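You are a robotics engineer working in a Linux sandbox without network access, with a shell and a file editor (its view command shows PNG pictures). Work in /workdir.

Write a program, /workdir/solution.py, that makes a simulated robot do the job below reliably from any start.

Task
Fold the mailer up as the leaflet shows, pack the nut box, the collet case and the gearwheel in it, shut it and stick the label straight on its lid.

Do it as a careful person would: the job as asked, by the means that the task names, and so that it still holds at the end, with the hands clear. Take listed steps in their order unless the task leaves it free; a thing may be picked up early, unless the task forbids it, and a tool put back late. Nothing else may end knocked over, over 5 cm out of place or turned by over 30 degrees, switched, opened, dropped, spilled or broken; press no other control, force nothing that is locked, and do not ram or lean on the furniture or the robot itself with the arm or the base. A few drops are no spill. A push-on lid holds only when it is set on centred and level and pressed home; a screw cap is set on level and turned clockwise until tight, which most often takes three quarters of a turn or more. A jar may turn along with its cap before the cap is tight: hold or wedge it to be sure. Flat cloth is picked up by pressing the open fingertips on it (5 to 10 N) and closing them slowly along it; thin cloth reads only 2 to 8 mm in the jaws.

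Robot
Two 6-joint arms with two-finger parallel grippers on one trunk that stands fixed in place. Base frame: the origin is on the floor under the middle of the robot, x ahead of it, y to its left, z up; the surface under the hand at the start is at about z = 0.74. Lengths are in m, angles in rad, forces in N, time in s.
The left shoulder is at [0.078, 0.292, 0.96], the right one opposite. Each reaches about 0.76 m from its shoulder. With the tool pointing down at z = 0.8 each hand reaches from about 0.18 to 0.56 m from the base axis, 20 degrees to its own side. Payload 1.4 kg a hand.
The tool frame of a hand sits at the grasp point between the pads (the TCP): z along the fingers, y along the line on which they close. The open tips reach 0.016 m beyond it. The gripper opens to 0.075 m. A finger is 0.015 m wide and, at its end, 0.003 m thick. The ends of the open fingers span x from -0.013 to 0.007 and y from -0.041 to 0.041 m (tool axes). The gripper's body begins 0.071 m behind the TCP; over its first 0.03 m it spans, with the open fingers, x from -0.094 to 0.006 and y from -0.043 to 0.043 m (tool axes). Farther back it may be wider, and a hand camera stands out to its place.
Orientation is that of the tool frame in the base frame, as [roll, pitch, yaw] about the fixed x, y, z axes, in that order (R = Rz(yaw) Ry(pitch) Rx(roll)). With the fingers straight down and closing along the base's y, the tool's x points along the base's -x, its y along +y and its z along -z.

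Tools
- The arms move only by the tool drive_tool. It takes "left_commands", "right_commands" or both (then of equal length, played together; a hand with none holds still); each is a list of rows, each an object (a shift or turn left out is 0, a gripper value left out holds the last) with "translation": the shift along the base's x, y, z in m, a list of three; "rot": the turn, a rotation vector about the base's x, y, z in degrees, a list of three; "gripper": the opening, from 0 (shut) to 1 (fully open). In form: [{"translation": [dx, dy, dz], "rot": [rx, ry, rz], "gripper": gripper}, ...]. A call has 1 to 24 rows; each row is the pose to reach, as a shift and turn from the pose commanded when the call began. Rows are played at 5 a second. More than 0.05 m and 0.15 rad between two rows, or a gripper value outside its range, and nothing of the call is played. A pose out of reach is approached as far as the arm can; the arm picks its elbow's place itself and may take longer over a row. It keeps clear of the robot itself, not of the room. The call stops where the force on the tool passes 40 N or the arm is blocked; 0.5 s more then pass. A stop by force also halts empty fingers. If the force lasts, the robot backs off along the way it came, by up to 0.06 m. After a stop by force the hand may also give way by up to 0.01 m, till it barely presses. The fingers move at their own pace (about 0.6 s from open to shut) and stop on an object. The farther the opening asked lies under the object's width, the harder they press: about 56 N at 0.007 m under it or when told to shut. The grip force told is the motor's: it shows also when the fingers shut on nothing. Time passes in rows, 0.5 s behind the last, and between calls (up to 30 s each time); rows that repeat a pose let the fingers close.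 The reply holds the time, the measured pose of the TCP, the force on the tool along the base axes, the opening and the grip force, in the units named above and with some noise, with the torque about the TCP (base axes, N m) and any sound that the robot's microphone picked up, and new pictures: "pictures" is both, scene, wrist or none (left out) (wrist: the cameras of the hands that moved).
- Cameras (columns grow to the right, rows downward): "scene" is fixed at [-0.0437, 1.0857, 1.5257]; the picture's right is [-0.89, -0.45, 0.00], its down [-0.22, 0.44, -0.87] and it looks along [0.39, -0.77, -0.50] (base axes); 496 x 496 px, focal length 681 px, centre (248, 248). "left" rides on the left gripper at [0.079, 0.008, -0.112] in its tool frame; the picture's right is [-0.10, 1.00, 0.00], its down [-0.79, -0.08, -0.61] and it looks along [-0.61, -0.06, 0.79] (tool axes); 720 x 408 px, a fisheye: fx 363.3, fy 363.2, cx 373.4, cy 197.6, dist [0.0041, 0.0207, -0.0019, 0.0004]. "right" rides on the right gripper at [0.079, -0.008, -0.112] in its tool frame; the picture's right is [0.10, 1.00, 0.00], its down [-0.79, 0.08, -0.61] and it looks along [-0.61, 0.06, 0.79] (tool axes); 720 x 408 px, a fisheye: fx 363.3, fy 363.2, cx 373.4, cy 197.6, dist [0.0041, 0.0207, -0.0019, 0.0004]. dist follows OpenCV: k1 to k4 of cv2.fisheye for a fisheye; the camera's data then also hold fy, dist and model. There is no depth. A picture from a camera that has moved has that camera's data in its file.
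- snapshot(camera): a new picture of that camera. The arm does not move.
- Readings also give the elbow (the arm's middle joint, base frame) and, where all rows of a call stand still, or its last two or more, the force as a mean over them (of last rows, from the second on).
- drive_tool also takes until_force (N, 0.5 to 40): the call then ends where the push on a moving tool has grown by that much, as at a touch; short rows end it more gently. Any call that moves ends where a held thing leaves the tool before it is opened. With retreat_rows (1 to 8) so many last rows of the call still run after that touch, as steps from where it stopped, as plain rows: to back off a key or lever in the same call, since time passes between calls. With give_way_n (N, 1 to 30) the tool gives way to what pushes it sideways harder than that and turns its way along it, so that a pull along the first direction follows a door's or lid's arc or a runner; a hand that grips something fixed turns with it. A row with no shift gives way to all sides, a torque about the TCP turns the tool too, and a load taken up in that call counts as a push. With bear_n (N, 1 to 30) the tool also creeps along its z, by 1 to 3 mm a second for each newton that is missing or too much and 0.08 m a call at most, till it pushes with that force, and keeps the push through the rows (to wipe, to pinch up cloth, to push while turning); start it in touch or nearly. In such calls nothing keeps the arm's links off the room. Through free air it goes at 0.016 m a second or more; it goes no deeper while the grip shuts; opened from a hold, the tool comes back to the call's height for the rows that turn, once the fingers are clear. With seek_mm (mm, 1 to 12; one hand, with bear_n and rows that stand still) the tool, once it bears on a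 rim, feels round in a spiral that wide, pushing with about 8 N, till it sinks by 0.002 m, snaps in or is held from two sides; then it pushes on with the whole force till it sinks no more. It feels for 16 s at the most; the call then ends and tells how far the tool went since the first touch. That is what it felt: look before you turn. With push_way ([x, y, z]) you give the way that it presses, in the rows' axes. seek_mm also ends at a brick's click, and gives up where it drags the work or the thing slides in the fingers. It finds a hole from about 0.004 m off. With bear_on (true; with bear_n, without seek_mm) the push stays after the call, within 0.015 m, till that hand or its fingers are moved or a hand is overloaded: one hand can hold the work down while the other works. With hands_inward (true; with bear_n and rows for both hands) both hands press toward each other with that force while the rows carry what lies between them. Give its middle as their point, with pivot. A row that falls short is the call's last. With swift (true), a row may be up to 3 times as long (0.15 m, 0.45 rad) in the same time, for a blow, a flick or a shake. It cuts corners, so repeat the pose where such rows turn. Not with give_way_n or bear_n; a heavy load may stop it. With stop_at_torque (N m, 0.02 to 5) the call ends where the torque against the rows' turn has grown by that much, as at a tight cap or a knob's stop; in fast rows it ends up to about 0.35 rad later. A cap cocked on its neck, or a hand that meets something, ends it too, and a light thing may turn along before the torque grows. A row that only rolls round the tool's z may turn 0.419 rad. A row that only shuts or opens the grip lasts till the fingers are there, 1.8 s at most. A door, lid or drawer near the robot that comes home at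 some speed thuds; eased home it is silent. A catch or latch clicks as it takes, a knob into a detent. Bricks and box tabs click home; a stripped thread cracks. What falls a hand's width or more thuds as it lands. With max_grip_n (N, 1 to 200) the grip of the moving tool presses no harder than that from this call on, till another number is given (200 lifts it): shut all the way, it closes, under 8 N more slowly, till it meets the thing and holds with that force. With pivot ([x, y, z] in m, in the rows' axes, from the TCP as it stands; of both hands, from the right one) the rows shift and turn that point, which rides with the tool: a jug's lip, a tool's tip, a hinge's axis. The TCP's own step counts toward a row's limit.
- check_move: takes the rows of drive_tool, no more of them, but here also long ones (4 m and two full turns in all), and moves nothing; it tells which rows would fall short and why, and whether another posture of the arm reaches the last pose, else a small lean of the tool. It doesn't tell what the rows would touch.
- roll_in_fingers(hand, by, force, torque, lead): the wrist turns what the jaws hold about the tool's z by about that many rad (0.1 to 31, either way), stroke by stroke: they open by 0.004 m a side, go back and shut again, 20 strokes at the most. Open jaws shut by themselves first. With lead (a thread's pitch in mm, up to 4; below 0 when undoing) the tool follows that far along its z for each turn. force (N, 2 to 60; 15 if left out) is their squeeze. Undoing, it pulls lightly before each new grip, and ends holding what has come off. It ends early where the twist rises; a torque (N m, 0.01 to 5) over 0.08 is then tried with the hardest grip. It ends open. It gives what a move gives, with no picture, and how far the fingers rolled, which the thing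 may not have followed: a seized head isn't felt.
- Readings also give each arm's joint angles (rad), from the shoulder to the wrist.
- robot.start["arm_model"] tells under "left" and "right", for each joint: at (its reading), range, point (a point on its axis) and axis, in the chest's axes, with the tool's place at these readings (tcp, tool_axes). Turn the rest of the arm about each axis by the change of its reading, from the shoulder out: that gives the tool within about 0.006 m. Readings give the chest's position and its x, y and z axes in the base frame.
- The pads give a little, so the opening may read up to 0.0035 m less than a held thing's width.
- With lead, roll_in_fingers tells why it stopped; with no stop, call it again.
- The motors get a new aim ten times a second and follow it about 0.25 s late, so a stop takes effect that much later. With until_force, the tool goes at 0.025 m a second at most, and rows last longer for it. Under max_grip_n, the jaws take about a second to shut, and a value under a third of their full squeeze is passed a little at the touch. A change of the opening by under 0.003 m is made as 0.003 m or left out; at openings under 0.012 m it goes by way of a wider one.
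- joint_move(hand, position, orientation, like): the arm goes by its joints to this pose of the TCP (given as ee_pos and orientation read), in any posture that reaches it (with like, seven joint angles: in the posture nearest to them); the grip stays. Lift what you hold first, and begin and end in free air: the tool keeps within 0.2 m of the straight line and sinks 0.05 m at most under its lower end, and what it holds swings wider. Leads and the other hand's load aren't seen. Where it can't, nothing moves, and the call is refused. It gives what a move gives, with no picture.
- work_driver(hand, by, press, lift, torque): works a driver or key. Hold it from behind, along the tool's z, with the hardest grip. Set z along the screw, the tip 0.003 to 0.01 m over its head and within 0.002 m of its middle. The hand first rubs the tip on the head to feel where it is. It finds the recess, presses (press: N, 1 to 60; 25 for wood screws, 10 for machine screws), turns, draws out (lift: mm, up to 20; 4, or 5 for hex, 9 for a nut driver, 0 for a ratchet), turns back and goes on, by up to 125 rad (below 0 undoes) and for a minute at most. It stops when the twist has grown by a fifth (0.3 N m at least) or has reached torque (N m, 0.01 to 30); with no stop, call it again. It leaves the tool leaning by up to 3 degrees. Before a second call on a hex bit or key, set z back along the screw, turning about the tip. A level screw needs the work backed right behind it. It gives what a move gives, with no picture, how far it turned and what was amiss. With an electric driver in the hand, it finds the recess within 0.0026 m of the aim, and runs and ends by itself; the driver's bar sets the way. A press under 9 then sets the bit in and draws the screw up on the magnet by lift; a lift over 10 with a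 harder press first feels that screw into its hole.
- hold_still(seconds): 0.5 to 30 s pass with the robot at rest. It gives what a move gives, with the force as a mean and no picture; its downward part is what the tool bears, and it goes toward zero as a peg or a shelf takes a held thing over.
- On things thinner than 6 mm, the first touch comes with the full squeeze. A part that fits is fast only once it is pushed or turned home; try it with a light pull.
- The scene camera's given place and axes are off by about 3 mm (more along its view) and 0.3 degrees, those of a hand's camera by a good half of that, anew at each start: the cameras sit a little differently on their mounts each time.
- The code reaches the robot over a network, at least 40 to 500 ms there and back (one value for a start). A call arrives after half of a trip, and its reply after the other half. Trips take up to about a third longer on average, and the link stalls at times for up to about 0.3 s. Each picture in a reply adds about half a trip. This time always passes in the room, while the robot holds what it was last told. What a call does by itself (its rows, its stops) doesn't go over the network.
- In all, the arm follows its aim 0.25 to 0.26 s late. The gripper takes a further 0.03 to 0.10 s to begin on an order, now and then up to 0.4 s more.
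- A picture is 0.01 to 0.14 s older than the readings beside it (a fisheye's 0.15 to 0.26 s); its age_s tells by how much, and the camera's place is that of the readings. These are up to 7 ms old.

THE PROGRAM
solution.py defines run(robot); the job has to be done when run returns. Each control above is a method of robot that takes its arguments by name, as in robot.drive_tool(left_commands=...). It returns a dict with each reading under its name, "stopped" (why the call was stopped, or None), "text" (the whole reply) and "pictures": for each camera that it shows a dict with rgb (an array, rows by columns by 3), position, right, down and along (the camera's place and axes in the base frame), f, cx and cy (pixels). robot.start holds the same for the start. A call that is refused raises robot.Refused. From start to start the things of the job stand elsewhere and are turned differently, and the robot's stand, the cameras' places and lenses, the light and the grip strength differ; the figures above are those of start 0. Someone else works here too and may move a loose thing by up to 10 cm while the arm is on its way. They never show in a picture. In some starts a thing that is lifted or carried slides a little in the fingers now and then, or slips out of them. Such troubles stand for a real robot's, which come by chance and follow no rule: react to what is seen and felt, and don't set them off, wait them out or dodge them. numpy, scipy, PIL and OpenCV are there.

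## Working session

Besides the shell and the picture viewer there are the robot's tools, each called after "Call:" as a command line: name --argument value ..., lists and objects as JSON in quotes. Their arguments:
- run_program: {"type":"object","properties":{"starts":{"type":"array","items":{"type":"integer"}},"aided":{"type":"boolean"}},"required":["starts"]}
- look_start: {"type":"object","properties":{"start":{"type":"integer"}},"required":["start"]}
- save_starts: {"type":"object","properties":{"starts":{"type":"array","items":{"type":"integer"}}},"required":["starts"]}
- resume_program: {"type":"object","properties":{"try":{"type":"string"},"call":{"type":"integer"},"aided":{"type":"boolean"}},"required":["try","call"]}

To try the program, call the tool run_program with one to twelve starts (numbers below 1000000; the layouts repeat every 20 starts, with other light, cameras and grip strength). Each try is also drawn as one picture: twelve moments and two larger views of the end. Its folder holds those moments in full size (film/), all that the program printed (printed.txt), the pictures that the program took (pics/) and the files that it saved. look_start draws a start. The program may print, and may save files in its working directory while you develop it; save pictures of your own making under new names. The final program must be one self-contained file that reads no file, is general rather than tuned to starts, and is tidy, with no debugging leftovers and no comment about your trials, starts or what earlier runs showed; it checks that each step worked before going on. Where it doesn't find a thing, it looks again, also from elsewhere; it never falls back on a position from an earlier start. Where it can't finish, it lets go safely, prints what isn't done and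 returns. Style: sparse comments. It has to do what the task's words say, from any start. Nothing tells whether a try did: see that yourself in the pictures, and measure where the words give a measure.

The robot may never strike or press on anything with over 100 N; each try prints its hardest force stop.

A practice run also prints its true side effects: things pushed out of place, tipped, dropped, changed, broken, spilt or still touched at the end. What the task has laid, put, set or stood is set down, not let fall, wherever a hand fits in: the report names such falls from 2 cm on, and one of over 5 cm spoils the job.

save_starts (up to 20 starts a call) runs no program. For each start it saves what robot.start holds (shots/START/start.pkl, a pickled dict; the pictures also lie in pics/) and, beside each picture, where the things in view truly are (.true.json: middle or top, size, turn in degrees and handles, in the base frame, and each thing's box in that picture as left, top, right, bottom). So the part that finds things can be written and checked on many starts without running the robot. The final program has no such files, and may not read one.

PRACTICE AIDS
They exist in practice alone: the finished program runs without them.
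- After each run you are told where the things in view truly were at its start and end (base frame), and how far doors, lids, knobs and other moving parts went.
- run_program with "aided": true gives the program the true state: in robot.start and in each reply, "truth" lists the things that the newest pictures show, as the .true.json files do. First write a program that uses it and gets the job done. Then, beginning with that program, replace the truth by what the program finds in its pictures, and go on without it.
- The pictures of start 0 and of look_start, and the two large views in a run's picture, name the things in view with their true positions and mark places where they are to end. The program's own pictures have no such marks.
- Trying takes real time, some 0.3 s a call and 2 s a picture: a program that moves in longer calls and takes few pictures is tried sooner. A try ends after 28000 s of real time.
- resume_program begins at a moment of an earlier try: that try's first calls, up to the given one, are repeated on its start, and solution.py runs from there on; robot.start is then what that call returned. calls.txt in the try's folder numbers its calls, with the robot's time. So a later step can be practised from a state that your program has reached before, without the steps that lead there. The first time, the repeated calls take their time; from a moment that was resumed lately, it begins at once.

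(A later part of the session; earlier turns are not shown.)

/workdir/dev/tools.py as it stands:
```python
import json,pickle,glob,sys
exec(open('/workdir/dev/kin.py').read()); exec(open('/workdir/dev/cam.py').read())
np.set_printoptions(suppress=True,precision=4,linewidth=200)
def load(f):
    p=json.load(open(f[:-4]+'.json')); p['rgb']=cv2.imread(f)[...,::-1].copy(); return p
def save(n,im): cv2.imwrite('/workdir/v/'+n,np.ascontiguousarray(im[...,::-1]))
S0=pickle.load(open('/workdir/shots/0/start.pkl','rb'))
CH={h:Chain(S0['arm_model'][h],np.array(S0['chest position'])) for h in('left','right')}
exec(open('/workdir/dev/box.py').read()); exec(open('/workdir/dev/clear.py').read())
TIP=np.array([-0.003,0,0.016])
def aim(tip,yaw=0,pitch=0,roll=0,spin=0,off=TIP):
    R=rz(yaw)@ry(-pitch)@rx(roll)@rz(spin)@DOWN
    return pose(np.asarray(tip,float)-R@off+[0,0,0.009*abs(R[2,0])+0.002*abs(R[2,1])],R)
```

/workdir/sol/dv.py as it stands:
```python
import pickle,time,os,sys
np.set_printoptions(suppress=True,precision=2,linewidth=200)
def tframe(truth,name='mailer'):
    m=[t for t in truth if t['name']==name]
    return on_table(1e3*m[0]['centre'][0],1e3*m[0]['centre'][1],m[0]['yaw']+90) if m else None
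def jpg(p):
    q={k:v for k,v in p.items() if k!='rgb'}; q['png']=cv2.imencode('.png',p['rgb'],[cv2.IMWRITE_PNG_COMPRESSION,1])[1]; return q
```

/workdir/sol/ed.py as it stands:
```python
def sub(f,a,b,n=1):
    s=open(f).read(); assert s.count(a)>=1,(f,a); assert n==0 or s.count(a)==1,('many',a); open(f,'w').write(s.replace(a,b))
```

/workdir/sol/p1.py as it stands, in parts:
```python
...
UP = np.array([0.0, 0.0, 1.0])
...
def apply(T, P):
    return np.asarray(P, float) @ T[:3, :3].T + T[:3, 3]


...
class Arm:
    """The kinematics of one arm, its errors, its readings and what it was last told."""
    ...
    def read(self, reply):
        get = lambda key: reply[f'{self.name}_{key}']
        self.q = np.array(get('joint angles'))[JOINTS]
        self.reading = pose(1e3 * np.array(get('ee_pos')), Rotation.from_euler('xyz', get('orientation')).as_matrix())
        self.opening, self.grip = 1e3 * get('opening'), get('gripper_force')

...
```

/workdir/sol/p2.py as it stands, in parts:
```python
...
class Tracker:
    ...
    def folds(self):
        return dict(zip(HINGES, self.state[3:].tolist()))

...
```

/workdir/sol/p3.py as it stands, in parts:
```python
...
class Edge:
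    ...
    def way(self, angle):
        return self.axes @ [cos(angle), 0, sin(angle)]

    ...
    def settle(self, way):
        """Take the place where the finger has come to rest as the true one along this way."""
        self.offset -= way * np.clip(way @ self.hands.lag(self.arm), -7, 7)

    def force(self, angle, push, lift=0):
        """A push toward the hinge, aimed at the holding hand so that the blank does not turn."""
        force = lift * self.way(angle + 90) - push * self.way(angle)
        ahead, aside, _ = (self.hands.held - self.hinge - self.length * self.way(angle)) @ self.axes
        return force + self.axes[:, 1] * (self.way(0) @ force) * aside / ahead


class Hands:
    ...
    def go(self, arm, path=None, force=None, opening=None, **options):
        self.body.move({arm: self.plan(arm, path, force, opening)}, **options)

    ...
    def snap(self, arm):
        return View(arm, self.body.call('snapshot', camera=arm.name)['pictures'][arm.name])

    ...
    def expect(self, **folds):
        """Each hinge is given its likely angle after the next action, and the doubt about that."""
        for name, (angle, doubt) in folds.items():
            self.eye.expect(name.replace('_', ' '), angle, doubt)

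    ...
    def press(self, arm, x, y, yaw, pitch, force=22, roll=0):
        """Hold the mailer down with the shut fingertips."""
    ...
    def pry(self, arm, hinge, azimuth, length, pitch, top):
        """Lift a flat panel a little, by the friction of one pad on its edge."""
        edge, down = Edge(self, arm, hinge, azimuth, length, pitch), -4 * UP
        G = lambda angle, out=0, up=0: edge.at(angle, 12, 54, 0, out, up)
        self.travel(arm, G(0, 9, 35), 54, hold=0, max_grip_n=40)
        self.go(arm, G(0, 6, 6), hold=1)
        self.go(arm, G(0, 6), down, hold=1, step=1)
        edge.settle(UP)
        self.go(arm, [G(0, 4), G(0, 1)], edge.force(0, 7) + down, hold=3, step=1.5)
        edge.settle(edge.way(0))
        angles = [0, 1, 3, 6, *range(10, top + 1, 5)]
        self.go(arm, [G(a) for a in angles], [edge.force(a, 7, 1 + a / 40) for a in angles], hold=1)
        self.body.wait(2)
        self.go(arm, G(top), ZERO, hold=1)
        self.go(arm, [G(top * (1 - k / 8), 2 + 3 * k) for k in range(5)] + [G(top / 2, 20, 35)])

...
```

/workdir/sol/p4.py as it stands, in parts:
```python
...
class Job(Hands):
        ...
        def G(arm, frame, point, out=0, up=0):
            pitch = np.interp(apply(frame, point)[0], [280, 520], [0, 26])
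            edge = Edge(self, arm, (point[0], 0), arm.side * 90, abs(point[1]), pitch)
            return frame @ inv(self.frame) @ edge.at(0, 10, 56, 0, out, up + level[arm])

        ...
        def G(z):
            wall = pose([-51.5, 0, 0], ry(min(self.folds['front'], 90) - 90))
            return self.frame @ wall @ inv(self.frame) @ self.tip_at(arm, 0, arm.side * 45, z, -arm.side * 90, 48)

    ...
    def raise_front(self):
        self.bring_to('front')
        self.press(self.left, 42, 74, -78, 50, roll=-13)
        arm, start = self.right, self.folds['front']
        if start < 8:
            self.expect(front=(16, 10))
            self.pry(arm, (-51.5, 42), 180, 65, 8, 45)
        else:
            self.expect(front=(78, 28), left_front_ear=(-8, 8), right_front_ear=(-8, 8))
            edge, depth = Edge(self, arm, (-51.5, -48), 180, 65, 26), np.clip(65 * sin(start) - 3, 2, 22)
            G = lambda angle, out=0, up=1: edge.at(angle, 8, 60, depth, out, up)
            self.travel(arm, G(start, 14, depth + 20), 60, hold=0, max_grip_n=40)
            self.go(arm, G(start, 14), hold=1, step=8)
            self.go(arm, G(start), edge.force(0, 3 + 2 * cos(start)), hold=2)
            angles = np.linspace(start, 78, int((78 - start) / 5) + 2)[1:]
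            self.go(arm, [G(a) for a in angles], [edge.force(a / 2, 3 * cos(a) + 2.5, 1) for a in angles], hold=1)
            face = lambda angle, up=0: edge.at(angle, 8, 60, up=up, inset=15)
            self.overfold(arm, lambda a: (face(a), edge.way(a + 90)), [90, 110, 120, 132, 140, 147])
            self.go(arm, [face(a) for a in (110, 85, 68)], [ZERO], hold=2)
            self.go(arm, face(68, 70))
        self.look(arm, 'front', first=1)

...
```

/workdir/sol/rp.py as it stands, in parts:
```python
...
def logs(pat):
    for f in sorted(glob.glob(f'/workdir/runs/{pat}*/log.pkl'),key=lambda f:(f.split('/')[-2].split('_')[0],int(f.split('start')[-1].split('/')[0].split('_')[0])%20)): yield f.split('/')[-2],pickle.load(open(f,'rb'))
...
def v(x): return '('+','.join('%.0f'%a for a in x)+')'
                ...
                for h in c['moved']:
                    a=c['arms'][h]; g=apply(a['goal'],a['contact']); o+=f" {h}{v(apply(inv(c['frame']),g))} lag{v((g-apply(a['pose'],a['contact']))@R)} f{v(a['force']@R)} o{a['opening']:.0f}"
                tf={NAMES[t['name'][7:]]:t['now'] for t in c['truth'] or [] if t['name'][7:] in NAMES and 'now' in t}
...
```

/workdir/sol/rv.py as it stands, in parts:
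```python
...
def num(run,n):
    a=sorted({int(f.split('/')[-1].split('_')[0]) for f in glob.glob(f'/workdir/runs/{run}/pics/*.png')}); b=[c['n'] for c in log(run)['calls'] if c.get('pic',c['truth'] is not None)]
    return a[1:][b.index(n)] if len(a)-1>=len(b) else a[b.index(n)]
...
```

```bash
cd /workdir/dev; ls; grep -n "def pry" -A42 *.py | head -120 | cut -c1-220
```

```text
an1.py
an10.py
an11.py
an12.py
an13.py
an14.py
an15.py
an16.py
an17.py
an18.py
an19.py
an2.py
an20.py
an21.py
an22.py
an23.py
an24.py
an25.py
an3.py
an4.py
an5.py
an6.py
an7.py
an8.py
an9.py
arm.py
base0.py
base1.py
box.py
cam.py
clear.py
cp.py
e1.py
e10.py
e11.py
e12.py
e13.py
e14.py
e15.py
e16.py
e17.py
e18.py
e19.py
e2.py
e20.py
e21.py
e22.py
e3.py
e4.py
e5.py
e6.py
e7.py
e8.py
e9.py
flat.py
kin.py
lay.py
lib0.py
m.py
mk
ops.py
ops2.py
ops3.py
ops4.py
ops5.py
ops6.py
ops_old.py
pr
srch.py
tools.py
ops2.py:19:    def pry(s,top=45,lean=12,push=7):
ops2.py-20-        j,h=s.j,s.h; down=np.array([0,0,-6])
ops2.py-21-        j.go(h,s.at(0,lean,0,8,50),s.op,f=(0,0,0),hold=2,max_grip_n=40); j.go(h,s.at(0,lean,0,8,5),hold=1)
ops2.py-22-        j.go(h,s.at(0,lean,0,7),f=down,hold=2)
ops2.py-23-        j.go(h,[s.at(0,lean,0,3),s.at(0,lean)],f=s.force(0,push)+down,hold=3,step=0.005); j.see('contact',h,False)
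ops2.py-24-        A=[0,1,3,6]+list(range(10,top+1,5))
ops2.py-25-        j.go(h,[s.at(a,lean) for a in A],f=[s.force(a,push,1+a/40) for a in A],hold=1); ok=j.grip(h)>0.6; j.see('top',h)
ops2.py-26-        if ok: j.wait(2)
ops2.py-27-        j.go(h,s.at(top,lean),f=(0,0,0),hold=1)
ops2.py-28-        j.go(h,[s.at(a,lean,0,2+3*k) for k,a in enumerate(np.linspace(top,top*0.5,5))],hold=1); j.see('rest',h,move=True)
ops2.py-29-        return ok
ops2.py-30-    def seat(s,a0,top,lean=12,push=3):
ops2.py-31-        j,h=s.j,s.h; s.depth=d=float(np.clip(s.length*sin(a0)-3,2,22))
ops2.py-32-        j.go(h,[s.at(a0,lean,d,14,d+5),s.at(a0,lean,d,14,1)],s.op,f=(0,0,0),hold=1,max_grip_n=40)
ops2.py-33-        j.go(h,s.at(a0,lean,d,0,1),f=s.force(0,push+2*cos(a0)),hold=2)
ops2.py-34-        A=np.linspace(a0,top,int((top-a0)/5)+2)[1:]
ops2.py-35-        j.go(h,[s.at(a,lean,d,0,1) for a in A],f=[s.force(a/2,push*cos(a)+2.5,1) for a in A],hold=1); j.see('seat',h)
ops2.py-36-    def grab(s,a0,lean=12,force=25):
ops2.py-37-        j,h=s.j,s.h; a=90-lean; s.seat(a0,a,lean)
ops2.py-38-        O=np.linspace(s.op,6,6)
ops2.py-39-        j.go(h,[s.at(a,lean,s.depth,0,1,o) for o in O],O,f=(0,0,0),hold=1)
ops2.py-40-        j.go(h,g=0,hold=5,max_grip_n=force); j.see('grab',h)
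ops2.py-41-        return j.op(h)>1.2
ops2.py-42-Job.held=None
ops2.py-43-def hinge_turn(j,h,key,a0,A):
ops2.py-44-    G=j.b.goal[h]; T=lambda a:frames(j.F,dict(j.folds,**{key:a}))[key]; L=inv(T(a0))@G
ops2.py-45-    return [T(a)@L for a in A]
ops2.py-46-class Grip:
ops2.py-47-    """A pinch on the faces of a panel: fingertips at xy, pointing along az (both on the flat blank)."""
ops2.py-48-    def __init__(s,j,h,key,xy,az,flip=None):
ops2.py-49-        s.j=j; s.h=h; s.key=key; d=np.array([cos(az),sin(az),0]); best=[]
ops2.py-50-        for f in([flip] if flip else(1,-1)):
ops2.py-51-            y=np.array([0,0,f*1.]); R=np.c_[np.cross(y,d),y,d]; s.L=pose(np.r_[xy,1.5]/1e3-R@TIP,R)
ops2.py-52-            q,e=j.b.ch[h].ik(s.at(),j.b.q(h)); best.append((e*100+abs(q[5])*0.1,f,s.L))
ops2.py-53-        s.L=min(best)[2]
ops2.py-54-    def at(s,back=0,**folds): return frames(s.j.F,dict(s.j.folds,**folds))[s.key]@s.L@pose([0,0,-back/1e3])
ops2.py-55-    def take(s,op=40,force=30,back=45):
ops2.py-56-        j,h=s.j,s.h; j.b.at[h]=TIP
ops2.py-57-        j.go(h,s.at(back),op,f=(0,0,0),hold=1,max_grip_n=force); j.go(h,s.at(),hold=2); j.go(h,g=0,hold=5); j.see('take',h)
ops2.py-58-        return j.op(h)>1.2
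ops2.py-59-    def fold(s,key,A,**kw): return s.j.go(s.h,[s.at(**{key:a}) for a in A],**kw)
ops2.py-60-def drop(j,h,op=40,back=60):
ops2.py-61-    j.go(h,j.b.goal[h],f=(0,0,0)); j.go(h,g=op,hold=3); j.go(h,j.b.goal[h]@pose([0,0,-back/1e3]))
--
ops4.py:43:def pry(j,h,hinge,az,length,pitch,top=50,lean=12,push=7):
ops4.py-44-    """The pad of the open gripper lifts a flat panel by friction on its edge."""
ops4.py-45-    e=Edge(j,h,hinge,az,length,pitch); down=-4*UP; W=lambda a,out=0,up=0:e.at(a,lean,0,out,up)
ops4.py-46-    j.go(h,[W(0,9,50),W(0,6,6)],e.op,f=(0,0,0),hold=1,max_grip_n=40)
ops4.py-47-    j.go(h,W(0,6),f=down,hold=1,step=0.001); e.zero(UP)
ops4.py-48-    j.go(h,[W(0,4),W(0,1)],f=e.force(0,push)+down,hold=3,step=0.0015); j.see('contact',h,False); e.zero(e.u(0))
ops4.py-49-    A=[0,1,3,6]+list(range(10,top+1,5))
ops4.py-50-    j.go(h,[W(a) for a in A],f=[e.force(a,push,1+a/40) for a in A],hold=1); ok=j.grip(h)>0.6; j.see('top',h)
ops4.py-51-    if ok: j.wait(2)
ops4.py-52-    j.go(h,W(top),f=(0,0,0),hold=1)
ops4.py-53-    j.go(h,[W(a,2+3*k) for k,a in enumerate(np.linspace(top,top*0.5,5))]+[W(top/2,20,35)],hold=1)
ops4.py-54-    return ok
```

```bash
cd /workdir/sol; export OMP_NUM_THREADS=1 OPENBLAS_NUM_THREADS=1
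python3 - <<'E'
from ed import sub
sub('p4.py',"""        self.press(self.left, 42, 74, -78, 50, roll=-13)
        arm, start = self.right, self.folds['front']
        if start < 8:
            self.expect(front=(16, 10))
            self.pry(arm, (-51.5, 42), 180, 65, 8, 45)
        else:
""","""        arm, start = self.right, self.folds['front']
        if start < 8:
            self.press(self.left, *PP)
            self.expect(front=(16, 10))
            self.pry(arm, (-51.5, -48), 180, 65, 10, 45)
        else:
            self.press(self.left, 25, 70, -90, 38)
""")
E
cp dv.py dv0.py
for v in "10,10,-80,55,22,-10" "10,-10,-80,58,22,-10" "10,25,-80,48,22,-8" "10,10,-65,55,22,-10"; do (cat dv0.py; echo "PP=$v") > dv.py; echo; echo "## $v";  STOP='front wall' ONLY='^raise_front.(pr|[lr] )' python3 dry.py 9 2 0 5 | sed 's/.*; //'; done; cp dv0.py dv.py
```

```text
## 10,10,-80,55,22,-10
raise_front.press l table 9:-9 2:-9 0:-9 5:-9
raise_front.press.release l table 9:-9 2:-9 0:-9 5:-9
raise_front.pry r CMD 5:11

## 10,-10,-80,58,22,-10
raise_front.press l table 9:-17 2:-17 0:-17 5:-17
raise_front.press.release l table 9:-17 2:-17 0:-17 5:-17
raise_front.pry r CMD 5:7

## 10,25,-80,48,22,-8
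raise_front.pry r CMD 5:8

## 10,10,-65,55,22,-10
raise_front.press l table 9:-9 2:-9 0:-9 5:-9
raise_front.press.release l table 9:-9 2:-9 0:-9 5:-9
raise_front.pry r CMD 5:12
raise_front.pry r hand 9:1 2:1 0:1 5:1
```

```bash
cd /workdir/sol; export OMP_NUM_THREADS=1 OPENBLAS_NUM_THREADS=1
for v in "10,8,-80,48,22,-12" ; do (cat dv0.py; echo "PP=$v") > dv.py; echo; echo "## $v";  STOP='front wall' ONLY='^raise_front.(pr|[lr] )' python3 dry.py 9 2 0 5 12 13| sed 's/.*; //'; done; cp dv0.py dv.py
cat > t32.py <<'E'
exec(open('rp.py').read().split("if __name__")[0])
for name,L in logs(sys.argv[1]):
    o=[]
    for c in L['calls']:
        for h in'lr':
            a=c['arms'][h]
            if a['felt'] is not None and (np.linalg.norm(a['felt'])>float(sys.argv[2]) or c['stopped'] and 'force' in c['stopped']): o.append((round(np.linalg.norm(a['felt'])),c['n'],h,c['where'][-1],v(a['felt']),v(a['force']),np.round(a['q'],1).tolist(),(c['stopped'] or '')[:60]))
    print(name,len(o),*sorted(o)[::-1][:int(sys.argv[3])],sep='\n  ')
E
python3 t32.py 099 25 2;  python3 rp.py 099_start2 c 110 128 | cut -c1-150 | sed 's/raise_front:[0-9]*\.//'
```

```text
## 10,8,-80,48,22,-12
raise_front.pry r CMD 5:6 12:6
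099_start2
  2
  (1, 159, 'l', 'pry:1110', '(1,-1,1)', '(0,0,-22)', [0.7, 0.8, 1.7, -0.1, 0.8, -0.5], 'stopped in row 6 (left hand): the force on the tool passed i')
  (0, 159, 'r', 'pry:1110', '(-0,0,0)', '(0,0,-4)', [0.9, 0.2, 2.5, 0.0, 1.6, -0.7], 'stopped in row 6 (left hand): the force on the tool passed i')
099_start5
  0
099_start9
  0
099_start14
  0
== 099_start2 NOT DONE raising the front wall t563
110 309 pry:1116.wait:314 snap M(10,1,1,0)  
111 312 pry:1116.wait:314 hold  
112 313 pry:1117  r(-94,42,48) lag(-2,-1,0) f(0,0,0) o54  
113 315 pry:1118  r(-129,42,62) lag(2,1,2) f(0,0,0) o54  
114 321 look:1012.travel:974  r(-20,-170,173) lag(4,-94,46) f(0,0,0) o0  
115 325 look:1012.travel:974  r(-20,-170,173) lag(1,-0,1) f(0,0,0) o0  
116 325 look:1013.snap:984 snap M(10,1,1,0)  
117 331 pry:1108.travel:974  r(-126,42,35) lag(-63,77,-52) f(0,0,0) o54  
118 335 pry:1108.travel:974  r(-126,42,35) lag(-0,0,-0) f(0,0,0) o54  
119 336 pry:1109  r(-123,42,6) lag(-0,1,-0) f(0,0,0) o54  
120 338 pry:1110  r(-123,42,0) lag(2,2,-2) f(0,0,-4) o54  
121 340 pry:1112  r(-118,42,2) lag(-2,2,-1) f(7,1,-4) o55  
122 344 pry:1115  r(-95,42,48) lag(-41,-23,-11) f(6,1,-3) o54  
123 344 pry:1116.wait:314 snap M(9,1,1,0)  
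124 347 pry:1116.wait:314 hold  
125 348 pry:1117  r(-95,42,48) lag(-1,-1,-1) f(0,0,0) o54  
126 350 pry:1118  r(-129,42,62) lag(0,1,1) f(0,0,0) o54  
127 355 look:1012.travel:974  r(-20,-170,173) lag(6,-94,48) f(0,0,0) o0  
128 359 look:1012.travel:974  r(-20,-170,173) lag(1,0,2) f(0,0,0) o0  
```

```bash
cd /workdir/sol; export OMP_NUM_THREADS=1 OPENBLAS_NUM_THREADS=1
python3 - <<'E'
exec(open('rp.py').read().split("if __name__")[0])
L=next(logs('099_start2'))[1]
for c in L['calls']:
    if c['stopped'] and 'left the' not in c['stopped']: print(c['n'],c['stopped'])
for n in (98,99,100,101,102,103,104,105,106,107,108,109,121,122,158,159,177,178,179):
    c=L['calls'][n-1]; print(n,c['where'][-1],*[f"{h} felt{v(a['felt'])} f{v(a['force'])} lag{v(apply(a['goal']-a['pose'],a['contact']))} z{apply(a['pose'],a['contact'])[2]-740:.0f}" for h,a in c['arms'].items() if a['felt'] is not None])
print(np.round(L['calls'][177]['arms']['l']['q'],2),np.round(L['calls'][120]['arms']['r']['q'],2)); print(Arm('left',L['start']).limits.round(2).tolist())
E
```

```text
159 stopped in row 6 (left hand): the force on the tool passed its limit at 40 N (the readings are from after the stop); the commanded pose is now the measured one
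179 stopped in row 6 (left hand): the arm was blocked (hand on something outside); the commanded pose is now the measured one
196 stopped in row 6 (left hand): the arm was blocked (hand on something outside); the commanded pose is now the measured one
98 snap:984
99 travel:974 l felt(1,-1,-0) f(0,0,0) lag(12,-49,-48) z100 r felt(0,-0,-0) f(0,0,0) lag(1,-0,2) z170
100 travel:974 l felt(-2,1,0) f(0,0,0) lag(-2,-0,-3) z55 r felt(-1,-0,-1) f(0,0,0) lag(1,-0,2) z170
101 press:1065 l felt(-2,1,2) f(0,0,0) lag(2,-2,-2) z19 r felt(-0,-0,-0) f(0,0,0) lag(1,-0,2) z170
102 press:1067 l felt(-1,2,5) f(0,0,-4) lag(4,-5,1) z9 r felt(-1,-0,1) f(0,0,0) lag(1,-0,2) z170
103 press:1068 l felt(0,-0,21) f(0,0,-22) lag(10,-9,9) z1 r felt(0,0,-0) f(0,0,0) lag(1,-0,2) z170
104 travel:974 l felt(0,0,22) f(0,0,-22) lag(9,-9,9) z2 r felt(-1,-1,1) f(0,0,0) lag(-39,37,-41) z76
105 travel:974 l felt(-1,-0,22) f(0,0,-22) lag(9,-10,9) z2 r felt(-0,-0,0) f(0,0,0) lag(0,-0,-1) z36
106 pry:1109 l felt(-1,0,22) f(0,0,-22) lag(9,-9,9) z2 r felt(-1,-0,1) f(0,0,0) lag(-1,-1,-2) z8
107 pry:1110 l felt(0,0,22) f(0,0,-22) lag(9,-9,9) z2 r felt(-0,2,6) f(0,0,-4) lag(3,1,-2) z2
108 pry:1112 l felt(0,-1,20) f(0,0,-22) lag(9,-9,9) z2 r felt(-5,0,4) f(7,2,-4) lag(-3,1,-1) z3
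109 pry:1115 l felt(-1,0,22) f(0,0,-22) lag(9,-9,9) z2 r felt(-0,1,-0) f(6,2,-3) lag(-40,-23,-10) z58
121 pry:1112 l felt(-0,-0,21) f(0,0,-22) lag(9,-9,9) z1 r felt(-8,-2,4) f(7,2,-4) lag(-2,2,-1) z3
122 pry:1115 l felt(0,0,22) f(0,0,-22) lag(9,-9,9) z2 r felt(-0,1,0) f(6,2,-3) lag(-40,-24,-11) z59
158 pry:1109 l felt(-1,-0,21) f(0,0,-22) lag(8,-9,9) z1 r felt(-1,-0,-0) f(0,0,0) lag(-0,-1,-1) z7
159 pry:1110 l felt(1,-1,1) f(0,0,-22) lag(5,-1,-3) z13 r felt(-0,0,0) f(0,0,-4) lag(2,2,-2) z2
177 press:1065 l felt(-2,3,2) f(0,0,0) lag(1,-1,-0) z17 r felt(-1,1,-0) f(0,0,0) lag(-1,-1,-1) z235
178 press:1067 l felt(1,-1,3) f(0,0,-4) lag(1,-3,0) z10 r felt(-0,-0,-0) f(0,0,0) lag(-1,-1,-1) z235
179 press:1068 l felt(0,-0,0) f(0,0,-22) lag(-1,2,-4) z14 r felt(-0,-1,0) f(0,0,0) lag(-1,-1,-1) z235
[ 0.7  0.8  1.8 -0.2  0.9 -0.5] [ 0.9  0.3  2.5  0.   1.6 -0.7]
[[-2.5, 2.94], [-1.46, 1.98], [0.4, 2.97], [-1.46, 1.46], [0.11, 3.03], [-1.98, 1.98]]
```

```bash
cd /workdir/sol; export OMP_NUM_THREADS=1 OPENBLAS_NUM_THREADS=1
for v in "15,25,-80,42,22,-14" "15,15,-85,42,22,-18" "5,35,-85,42,22,-10"; do (cat dv0.py; echo "PP=$v") > dv.py; echo; echo "## $v";  STOP='front wall' ONLY='^raise_front.(pr|[lr] )' python3 dry.py 9 2 0 5 12 13| sed 's/.*; //'; done; cp dv0.py dv.py
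```

```text
## 15,25,-80,42,22,-14
raise_front.pry r CMD 5:10 12:14

## 15,15,-85,42,22,-18
raise_front.pry r CMD 5:7 12:10

## 5,35,-85,42,22,-10
raise_front.pry r CMD 5:6 12:8
```

```bash
cd /workdir/sol; export OMP_NUM_THREADS=1 OPENBLAS_NUM_THREADS=1
python3 - <<'E'
from ed import sub
sub('p4.py',"self.press(self.left, *PP)","self.press(self.left, 18, 20, -82, 42, roll=-16)")
sub('p3.py',"""        self.go(arm, G(0, 6, 6), hold=1)
        self.go(arm, G(0, 6), down, hold=1, step=1)
        edge.settle(UP)
        self.go(arm, [G(0, 4), G(0, 1)], edge.force(0, 7) + down, hold=3, step=1.5)
        edge.settle(edge.way(0))
""","""        self.go(arm, G(0, 6, 6), hold=2)
        self.snap(arm)
        self.go(arm, G(0, 6), down, hold=1, step=1)
        edge.settle(UP)
        for out, push, share in ((2, 6, 0.8), (0, 7, 0.6), (0, 7.5, 0.4)):
            self.go(arm, G(0, out), edge.force(0, push) + share * down, hold=4)
            edge.settle(edge.way(0))
        self.snap(arm)
""")
sub('p3.py',"(self.way(0) @ force) * aside / ahead","0.75 * (self.way(0) @ force) * aside / ahead")
sub('rp.py',"lag{v((g-apply(a['pose'],a['contact']))@R)}","lag{v((g-apply(a['pose'],a['contact']))@R)} z{apply(a['pose'],a['contact'])[2]-740:.1f}")
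E
./mk TMAX=700 LAST=3
```

```text
(no output)
```

Call:
run_program --starts '[9,2,5]' --aided true

```text
start 9: the program ran to its end; ended at 352 s after 172 calls; force stops 0; side effects: spares box is still touched; picture: runs/100_start9/film.png
truly, at the start (base frame, m): mailer middle [0.38, -0.086, 0.741], turned -84.0 degrees; nut box middle [0.446, 0.284, 0.748], turned 22.0 degrees; mailer inside top [0.384, -0.085, 0.743], turned -84.0 degrees; collet case middle [0.367, 0.377, 0.748], turned -94.0 degrees; gearwheel middle [0.304, 0.219, 0.748], turned -131.0 degrees; label middle [0.56, -0.28, 0.806], turned -90.0 degrees; mailer left inner wall middle [0.36, 0.1, 0.741], turned to -0.0 degrees (shut 90.0, open 0.0); mailer front wall middle [0.296, -0.095, 0.741], turned to 0.0 degrees (shut 90.0, open 0.0); mailer left wall top middle [0.364, 0.065, 0.741], turned to -0.0 degrees (shut 90.0, open 0.0); mailer left front ear middle [0.287, 0.007, 0.741], turned to -0.0 degrees (shut 90.0, open 0.0); mailer left outer wall middle [0.367, 0.03, 0.741], turned to -0.0 degrees (shut 90.0, open 0.0); mailer right front ear middle [0.308, -0.197, 0.741], turned to -0.0 degrees (shut 90.0, open 0.0); mailer left back ear middle [0.451, 0.025, 0.741], turned to 0.0 degrees (shut 90.0, open 0.0); mailer right outer wall middle [0.392, -0.201, 0.741], turned to -0.0 degrees (shut 90.0, open 0.0); mailer back wall middle [0.463, -0.077, 0.741], turned to -0.0 degrees (shut 90.0, open 0.0); leaflet middle [0.634, 0.293, 0.873], turned -91.0 degrees
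truly, at the end (base frame, m): mailer middle [0.392, -0.067, 0.741], turned -89.0 degrees; nut box middle [0.446, 0.284, 0.748], turned 22.0 degrees; mailer inside top [0.396, -0.067, 0.743], turned -89.0 degrees; collet case middle [0.367, 0.377, 0.748], turned -94.0 degrees; gearwheel middle [0.309, 0.256, 0.748], turned -142.0 degrees; label middle [0.56, -0.28, 0.806], turned -90.0 degrees; mailer back wall middle [0.476, -0.065, 0.741], turned to 0.0 degrees (shut 90.0, open 0.0); mailer left outer wall middle [0.389, 0.049, 0.742], turned to 0.0 degrees (shut 90.0, open 0.0); mailer left back ear middle [0.472, 0.038, 0.742], turned to 0.0 degrees (shut 90.0, open 0.0); mailer front wall middle [0.308, -0.068, 0.741], turned to 0.0 degrees (shut 90.0, open 0.0); mailer left wall top middle [0.389, 0.085, 0.742], turned to -0.0 degrees (shut 90.0, open 0.0); mailer left front ear middle [0.307, 0.034, 0.742], turned to 0.4 degrees (shut 90.0, open 0.0); mailer right back ear middle [0.476, -0.168, 0.742], turned to 0.0 degrees (shut 90.0, open 0.0); mailer lid middle [0.558, -0.063, 0.741], turned to -0.0 degrees (shut 90.0, open 0.0); mailer right outer wall middle [0.394, -0.183, 0.741], turned to 0.0 degrees (shut 90.0, open 0.0); mailer left inner wall middle [0.388, 0.12, 0.742], turned to -0.0 degrees (shut 90.0, open 0.0)
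truly, parts that move: mailer left inner wall turns from 90 (shut) to 0 (open) degrees: -0 at the start, -0 to -0 on the way, -0 at the end; mailer front wall turns from 90 (shut) to 0 (open) degrees: 0 at the start, -0.1 to 0.1 on the way, 0 at the end; mailer left wall top turns from 90 (shut) to 0 (open) degrees: -0 at the start, -0 to -0 on the way, -0 at the end; mailer left front ear turns from 90 (shut) to 0 (open) degrees: -0 at the start, -0 to 0.4 on the way, 0.4 at the end; mailer left outer wall turns from 90 (shut) to 0 (open) degrees: -0 at the start, -0 to -0 on the way, 0 at the end; mailer right front ear turns from 90 (shut) to 0 (open) degrees: -0 at the start, -0.2 to -0 on the way, 0 at the end; mailer left back ear turns from 90 (shut) to 0 (open) degrees: 0 at the start, 0 to 0 on the way, 0 at the end; mailer right outer wall turns from 90 (shut) to 0 (open) degrees: -0 at the start, -0 to -0 on the way, 0 at the end
NOT DONE raising the front wall t352 troubles 0

start 2: the program ran to its end; ended at 509 s after 207 calls; force stops 0; side effects: spares box is still touched; picture: runs/100_start2/film.png
truly, at the start (base frame, m): mailer middle [0.296, -0.203, 0.741], turned -60.0 degrees; nut box middle [0.288, 0.187, 0.748], turned -130.0 degrees; mailer inside top [0.299, -0.201, 0.743], turned -60.0 degrees; collet case middle [0.292, 0.31, 0.748], turned -179.0 degrees; gearwheel middle [0.255, 0.098, 0.748], turned 174.0 degrees; label middle [0.46, -0.38, 0.806], turned -90.0 degrees; mailer back wall middle [0.368, -0.161, 0.741], turned to -0.0 degrees (shut 90.0, open 0.0); mailer right back ear middle [0.418, -0.25, 0.741], turned to 0.0 degrees (shut 90.0, open 0.0); mailer right outer wall middle [0.354,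 -0.303, 0.741], turned to -0.0 degrees (shut 90.0, open 0.0); mailer left inner wall middle [0.202, -0.042, 0.741], turned to -0.0 degrees (shut 90.0, open 0.0); mailer front wall middle [0.223, -0.245, 0.741], turned to 0.0 degrees (shut 90.0, open 0.0); mailer right wall top middle [0.372, -0.334, 0.741], turned to -0.0 degrees (shut 90.0, open 0.0); mailer lid middle [0.439, -0.119, 0.741], turned to -0.0 degrees (shut 90.0, open 0.0); mailer left back ear middle [0.315, -0.073, 0.741], turned to 0.0 degrees (shut 90.0, open 0.0); mailer left wall top middle [0.219, -0.072, 0.741], turned to -0.0 degrees (shut 90.0, open 0.0); mailer right front ear middle [0.276, -0.333, 0.741], turned to -0.0 degrees (shut 90.0, open 0.0)
truly, at the end (base frame, m): mailer middle [0.362, -0.165, 0.741], turned -87.0 degrees; nut box middle [0.288, 0.187, 0.748], turned -130.0 degrees; mailer inside top [0.366, -0.165, 0.743], turned -87.0 degrees; collet case middle [0.292, 0.31, 0.748], turned -179.0 degrees; gearwheel middle [0.36, 0.217, 0.748], turned -175.0 degrees; label middle [0.46, -0.38, 0.806], turned -90.0 degrees; mailer back wall middle [0.446, -0.161, 0.742], turned to 0.0 degrees (shut 90.0, open 0.0); mailer left outer wall middle [0.356, -0.049, 0.742], turned to 0.1 degrees (shut 90.0, open 0.0); mailer left back ear middle [0.439, -0.058, 0.742], turned to 0.5 degrees (shut 90.0, open 0.0); mailer front wall middle [0.279, -0.169, 0.742], turned to 0.3 degrees (shut 90.0, open 0.0); mailer left wall top middle [0.354, -0.014, 0.742], turned to -0.0 degrees (shut 90.0, open 0.0); mailer left front ear middle [0.274, -0.067, 0.742], turned to 0.0 degrees (shut 90.0, open 0.0); mailer lid middle [0.528, -0.157, 0.742], turned to -0.0 degrees (shut 90.0, open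 0.0); mailer right back ear middle [0.45, -0.263, 0.742], turned to 0.1 degrees (shut 90.0, open 0.0); mailer right outer wall middle [0.368, -0.281, 0.742], turned to 0.0 degrees (shut 90.0, open 0.0); mailer left inner wall middle [0.353, 0.021, 0.742], turned to 0.0 degrees (shut 90.0, open 0.0)
truly, parts that move: mailer back wall turns from 90 (shut) to 0 (open) degrees: -0 at the start, -0 to -0 on the way, 0 at the end; mailer right back ear turns from 90 (shut) to 0 (open) degrees: 0 at the start, 0 to 0.1 on the way, 0.1 at the end; mailer right outer wall turns from 90 (shut) to 0 (open) degrees: -0 at the start, -0 to -0 on the way, 0 at the end; mailer left inner wall turns from 90 (shut) to 0 (open) degrees: -0 at the start, -0 to -0 on the way, 0 at the end; mailer front wall turns from 90 (shut) to 0 (open) degrees: 0 at the start, -0.1 to 0.6 on the way, 0.3 at the end; mailer right wall top turns from 90 (shut) to 0 (open) degrees: -0 at the start, -0 to 0.2 on the way, 0.2 at the end; mailer lid turns from 90 (shut) to 0 (open) degrees: -0 at the start, -0 to 0.1 on the way, -0 at the end; mailer left back ear turns from 90 (shut) to 0 (open) degrees: 0 at the start, 0 to 0.6 on the way, 0.5 at the end
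NOT DONE raising the front wall t509 troubles 0

start 5: the program ran to its end; ended at 380 s after 172 calls; force stops 0; side effects: spares box is still touched; picture: runs/100_start5/film.png
truly, at the start (base frame, m): mailer middle [0.337, 0.044, 0.741], turned -88.0 degrees; nut box middle [0.216, 0.332, 0.748], turned 170.0 degrees; mailer inside top [0.341, 0.044, 0.743], turned -88.0 degrees; collet case middle [0.333, 0.468, 0.748], turned 109.0 degrees; gearwheel middle [0.373, 0.391, 0.748], turned 47.0 degrees; label middle [0.46, -0.18, 0.806], turned -90.0 degrees; red gear guard middle [0.24, -0.485, 0.765], turned -90.0 degrees; spindle gear middle [0.35, -0.543, 0.767], turned 0.0 degrees; mailer left inner wall middle [0.332, 0.23, 0.741], turned to -0.0 degrees (shut 90.0, open 0.0); mailer left wall top middle [0.333, 0.195, 0.741], turned to -0.0 degrees (shut 90.0, open 0.0); motor module middle [0.14, -0.481, 0.766], turned -90.0 degrees; leaflet middle [0.534, 0.405, 0.873], turned -90.0 degrees; mailer left outer wall middle [0.334, 0.159, 0.741], turned to -0.0 degrees (shut 90.0, open 0.0); mailer right inner wall middle [0.342, -0.143, 0.741], turned to -0.0 degrees (shut 90.0, open 0.0); mailer left front ear middle [0.252, 0.144, 0.741], turned to -0.0 degrees (shut 90.0, open 0.0); headstock middle [0.169, -0.575, 0.776], turned -90.0 degrees
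truly, at the end (base frame, m): mailer middle [0.343, 0.045, 0.741], turned -90.0 degrees; nut box middle [0.216, 0.332, 0.748], turned 170.0 degrees; mailer inside top [0.347, 0.045, 0.743], turned -90.0 degrees; collet case middle [0.333, 0.468, 0.748], turned 109.0 degrees; gearwheel middle [0.279, 0.401, 0.748], turned 37.0 degrees; label middle [0.46, -0.18, 0.806], turned -90.0 degrees; mailer back wall middle [0.427, 0.046, 0.741], turned to 0.0 degrees (shut 90.0, open 0.0); mailer left outer wall middle [0.342, 0.161, 0.741], turned to 0.0 degrees (shut 90.0, open 0.0); mailer left back ear middle [0.425, 0.149, 0.742], turned to 0.0 degrees (shut 90.0, open 0.0); mailer front wall middle [0.26, 0.045, 0.742], turned to 0.4 degrees (shut 90.0, open 0.0); mailer left wall top middle [0.342, 0.197, 0.742], turned to 0.0 degrees (shut 90.0, open 0.0); mailer left front ear middle [0.26, 0.147, 0.742], turned to 0.3 degrees (shut 90.0, open 0.0); mailer lid middle [0.51, 0.047, 0.741], turned to -0.0 degrees (shut 90.0, open 0.0); mailer right back ear middle [0.427, -0.056, 0.742], turned to 0.0 degrees (shut 90.0, open 0.0); mailer right outer wall middle [0.344, -0.071, 0.741], turned to 0.0 degrees (shut 90.0, open 0.0); mailer left inner wall middle [0.342, 0.232, 0.742], turned to -0.0 degrees (shut 90.0, open 0.0)
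truly, parts that move: mailer left inner wall turns from 90 (shut) to 0 (open) degrees: -0 at the start, -0 to -0 on the way, -0 at the end; mailer left wall top turns from 90 (shut) to 0 (open) degrees: -0 at the start, -0 to -0 on the way, 0 at the end; mailer left outer wall turns from 90 (shut) to 0 (open) degrees: -0 at the start, -0 to -0 on the way, 0 at the end; mailer right inner wall turns from 90 (shut) to 0 (open) degrees: -0 at the start, -0 to -0 on the way, 0 at the end; mailer left front ear turns from 90 (shut) to 0 (open) degrees: -0 at the start, -0 to 0.3 on the way, 0.3 at the end; mailer right front ear turns from 90 (shut) to 0 (open) degrees: -0 at the start, -0 to 0.1 on the way, 0.1 at the end; mailer right wall top turns from 90 (shut) to 0 (open) degrees: -0 at the start, -0 to -0 on the way, -0 at the end; mailer right outer wall turns from 90 (shut) to 0 (open) degrees: -0 at the start, -0 to -0 on the way, 0 at the end
NOT DONE raising the front wall t380 troubles 0
```

```bash
cd /workdir/sol; export OMP_NUM_THREADS=1; python3 rp.py 100 a | cut -c1-700; python3 rp.py 100_start2 c 98 140 | grep pry | head -24 | cut -c1-150 | sed 's/raise_front:[0-9]*\.//'
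```

```text
== 100_start2 NOT DONE raising the front wall t509
0@0  | 1@22  | 2@36  | 2@105  | 2@122  | 2@139  | 2@156  | 2@173  | 2@190 
== 100_start5 NOT DONE raising the front wall t380
0@0  | 1@20  | 2@33  | 2@70  | 2@87  | 2@104  | 2@121  | 2@138  | 2@155 
== 100_start9 NOT DONE raising the front wall t352
0@0  | 1@20  | 2@33  | 2@70  | 2@87  | 2@104  | 2@121  | 2@138  | 2@155 
98 266 pry:1118  r(-96,-48,48) lag(-54,-26,-16) z64.2 f(6,3,-3) o54  
99 266 pry:1119.wait:314 snap M(10,4,1,0)  
100 269 pry:1119.wait:314 hold  
101 270 pry:1120  r(-96,-48,48) lag(-1,-1,-1) z48.6 f(0,0,0) o54  
102 272 pry:1121  r(-130,-48,62) lag(2,1,1) z60.8 f(0,0,0) o54  
106 288 pry:1108.travel:974  r(-126,-48,35) lag(-45,31,-45) z79.7 f(0,0,0) o54  
107 291 pry:1108.travel:974  r(-126,-48,35) lag(0,-0,-1) z35.5 f(0,0,0) o54  
108 293 pry:1109  r(-122,-48,6) lag(0,-1,-1) z6.8 f(0,0,0) o54  
109 293 pry:1110.snap:984 snap M(9,2,1,0)  
110 295 pry:1111  r(-122,-48,0) lag(2,0,-2) z1.9 f(0,0,-4) o54  
111 297 pry:1114  r(-118,-48,2) lag(-2,-2,-1) z3.3 f(6,2,-3) o55  
112 298 pry:1114  r(-115,-48,2) lag(1,-0,-2) z3.5 f(7,3,-2) o55  
113 300 pry:1114  r(-115,-48,2) lag(-0,-0,-2) z3.4 f(7,3,-2) o55  
114 300 pry:1116.snap:984 snap M(9,3,1,0)  
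115 304 pry:1118  r(-96,-48,48) lag(-53,-26,-16) z63.8 f(6,3,-3) o54  
116 304 pry:1119.wait:314 snap M(9,3,1,0)  
117 307 pry:1119.wait:314 hold  
118 308 pry:1120  r(-96,-48,48) lag(-2,-2,-1) z48.6 f(0,0,0) o54  
119 310 pry:1121  r(-130,-48,62) lag(2,1,1) z61.0 f(0,0,0) o54  
123 325 pry:1108.travel:974  r(-126,-48,35) lag(-46,30,-45) z80.3 f(0,0,0) o54  
124 329 pry:1108.travel:974  r(-126,-48,35) lag(0,-1,0) z34.8 f(0,0,0) o54  
125 330 pry:1109  r(-122,-48,6) lag(-1,-2,-1) z6.7 f(0,0,0) o54  
126 330 pry:1110.snap:984 snap M(9,2,1,0)  
127 333 pry:1111  r(-122,-48,0) lag(3,0,-2) z1.9 f(0,0,-4) o54  
```

```bash
cd /workdir/sol; export OMP_NUM_THREADS=1; cat > t33.py <<'E'
exec(open('rv.py').read().split("if __name__")[0])
ims=[]
for a in sys.argv[1:]:
    run,n=a.split(':'); run=run.replace('_','_start'); f=sorted(glob.glob(f'/workdir/runs/{run}/pics/{num(run,int(n)):03d}_*.png'))[0]; im=cv2.imread(f)
    im=cv2.resize(im[70:230,200:520],None,fx=2.2,fy=2.2,interpolation=cv2.INTER_CUBIC); cv2.putText(im,a,(3,14),0,.5,(0,255,255)); ims.append(im)
if len(ims)%2: ims.append(ims[0]*0)
cv2.imwrite('/workdir/v/a.png',np.vstack([np.hstack(ims[i:i+2]) for i in range(0,len(ims),2)]))
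E
python3 t33.py 100_2:109 100_2:114 100_5:74 100_5:79; python3 rp.py 100_start5 c 73 80 | cut -c1-120;  python3 rp.py 097_start14 c 30 70 | grep pry| cut -c1-120; python3 rp.py 099_start9 c 68 76 | grep pry| cut -c1-120
```

```text
== 100_start5 NOT DONE raising the front wall t380
73 187 raise_front:1476.pry:1109  r(-122,-48,6) lag(-1,-1,-1) z7.3 f(0,0,0) o54  
74 187 pry:1110.snap:984 snap M(-3,-0,-0,0)  
75 190 raise_front:1476.pry:1111  r(-122,-48,0) lag(1,2,-1) z0.9 f(0,0,-4) o54  
76 191 raise_front:1476.pry:1114  r(-118,-48,1) lag(-5,-1,-1) z2.2 f(6,2,-3) o54  
77 193 raise_front:1476.pry:1114  r(-112,-48,1) lag(1,-2,-0) z1.4 f(7,3,-2) o54  
78 195 raise_front:1476.pry:1114  r(-113,-48,1) lag(-0,-2,-1) z1.6 f(8,3,-2) o54  
79 195 pry:1116.snap:984 snap M(-3,-0,-0,0)  
80 198 raise_front:1476.pry:1118  r(-94,-48,47) lag(-38,-26,-8) z54.9 f(6,3,-3) o54  
53 136 pry:1091.travel:957  r(-126,-25,35) lag(-18,12,-25) z60.4 f(0,0,0) o54  
54 138 pry:1091.travel:957  r(-126,-25,35) lag(-1,-2,-2) z37.0 f(0,0,0) o54  
55 139 raise_front:1452.pry:1092  r(-122,-25,6) lag(1,-1,-0) z6.3 f(0,0,0) o54  
56 141 raise_front:1452.pry:1093  r(-122,-25,0) lag(5,3,5) z-4.8 f(0,0,-4) o54  
57 143 raise_front:1452.pry:1095  r(-118,-25,-5) lag(-7,-12,1) z-5.5 f(7,5,-4) o54  
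58 147 raise_front:1452.pry:1098  r(-90,-25,41) lag(3,-17,7) z34.4 f(6,5,-3) o54  
59 147 pry:1099.wait:299 snap M(8,3,2,5) front28 Lo5 Lbe5 
60 149 pry:1099.wait:299 hold  
61 150 raise_front:1452.pry:1100  r(-90,-25,41) lag(6,-4,-1) z42.6 f(0,0,0) o54  
62 152 raise_front:1452.pry:1101  r(-125,-25,55) lag(3,4,3) z51.9 f(0,0,0) o54  
68 168 pry:1108.travel:974  r(-125,42,35) lag(-1,-0,-2) z37.4 f(0,0,0) o54  
69 169 raise_front:1473.pry:1109  r(-122,42,6) lag(0,0,-3) z8.7 f(0,0,0) o54  
70 171 raise_front:1473.pry:1110  r(-122,42,0) lag(2,2,-1) z1.3 f(0,0,-4) o54  
71 173 raise_front:1473.pry:1112  r(-117,42,1) lag(-6,-2,-1) z2.4 f(7,1,-4) o55  
72 176 raise_front:1473.pry:1115  r(-91,42,47) lag(14,1,11) z36.1 f(6,1,-3) o55  
73 176 pry:1116.wait:314 snap M(5,4,2,8) front8 back8 
74 179 pry:1116.wait:314 hold  
75 180 raise_front:1473.pry:1117  r(-91,42,47) lag(3,-3,-0) z47.7 f(0,0,0) o54  
76 182 raise_front:1473.pry:1118  r(-126,42,61) lag(1,0,2) z59.2 f(0,0,0) o54  
```

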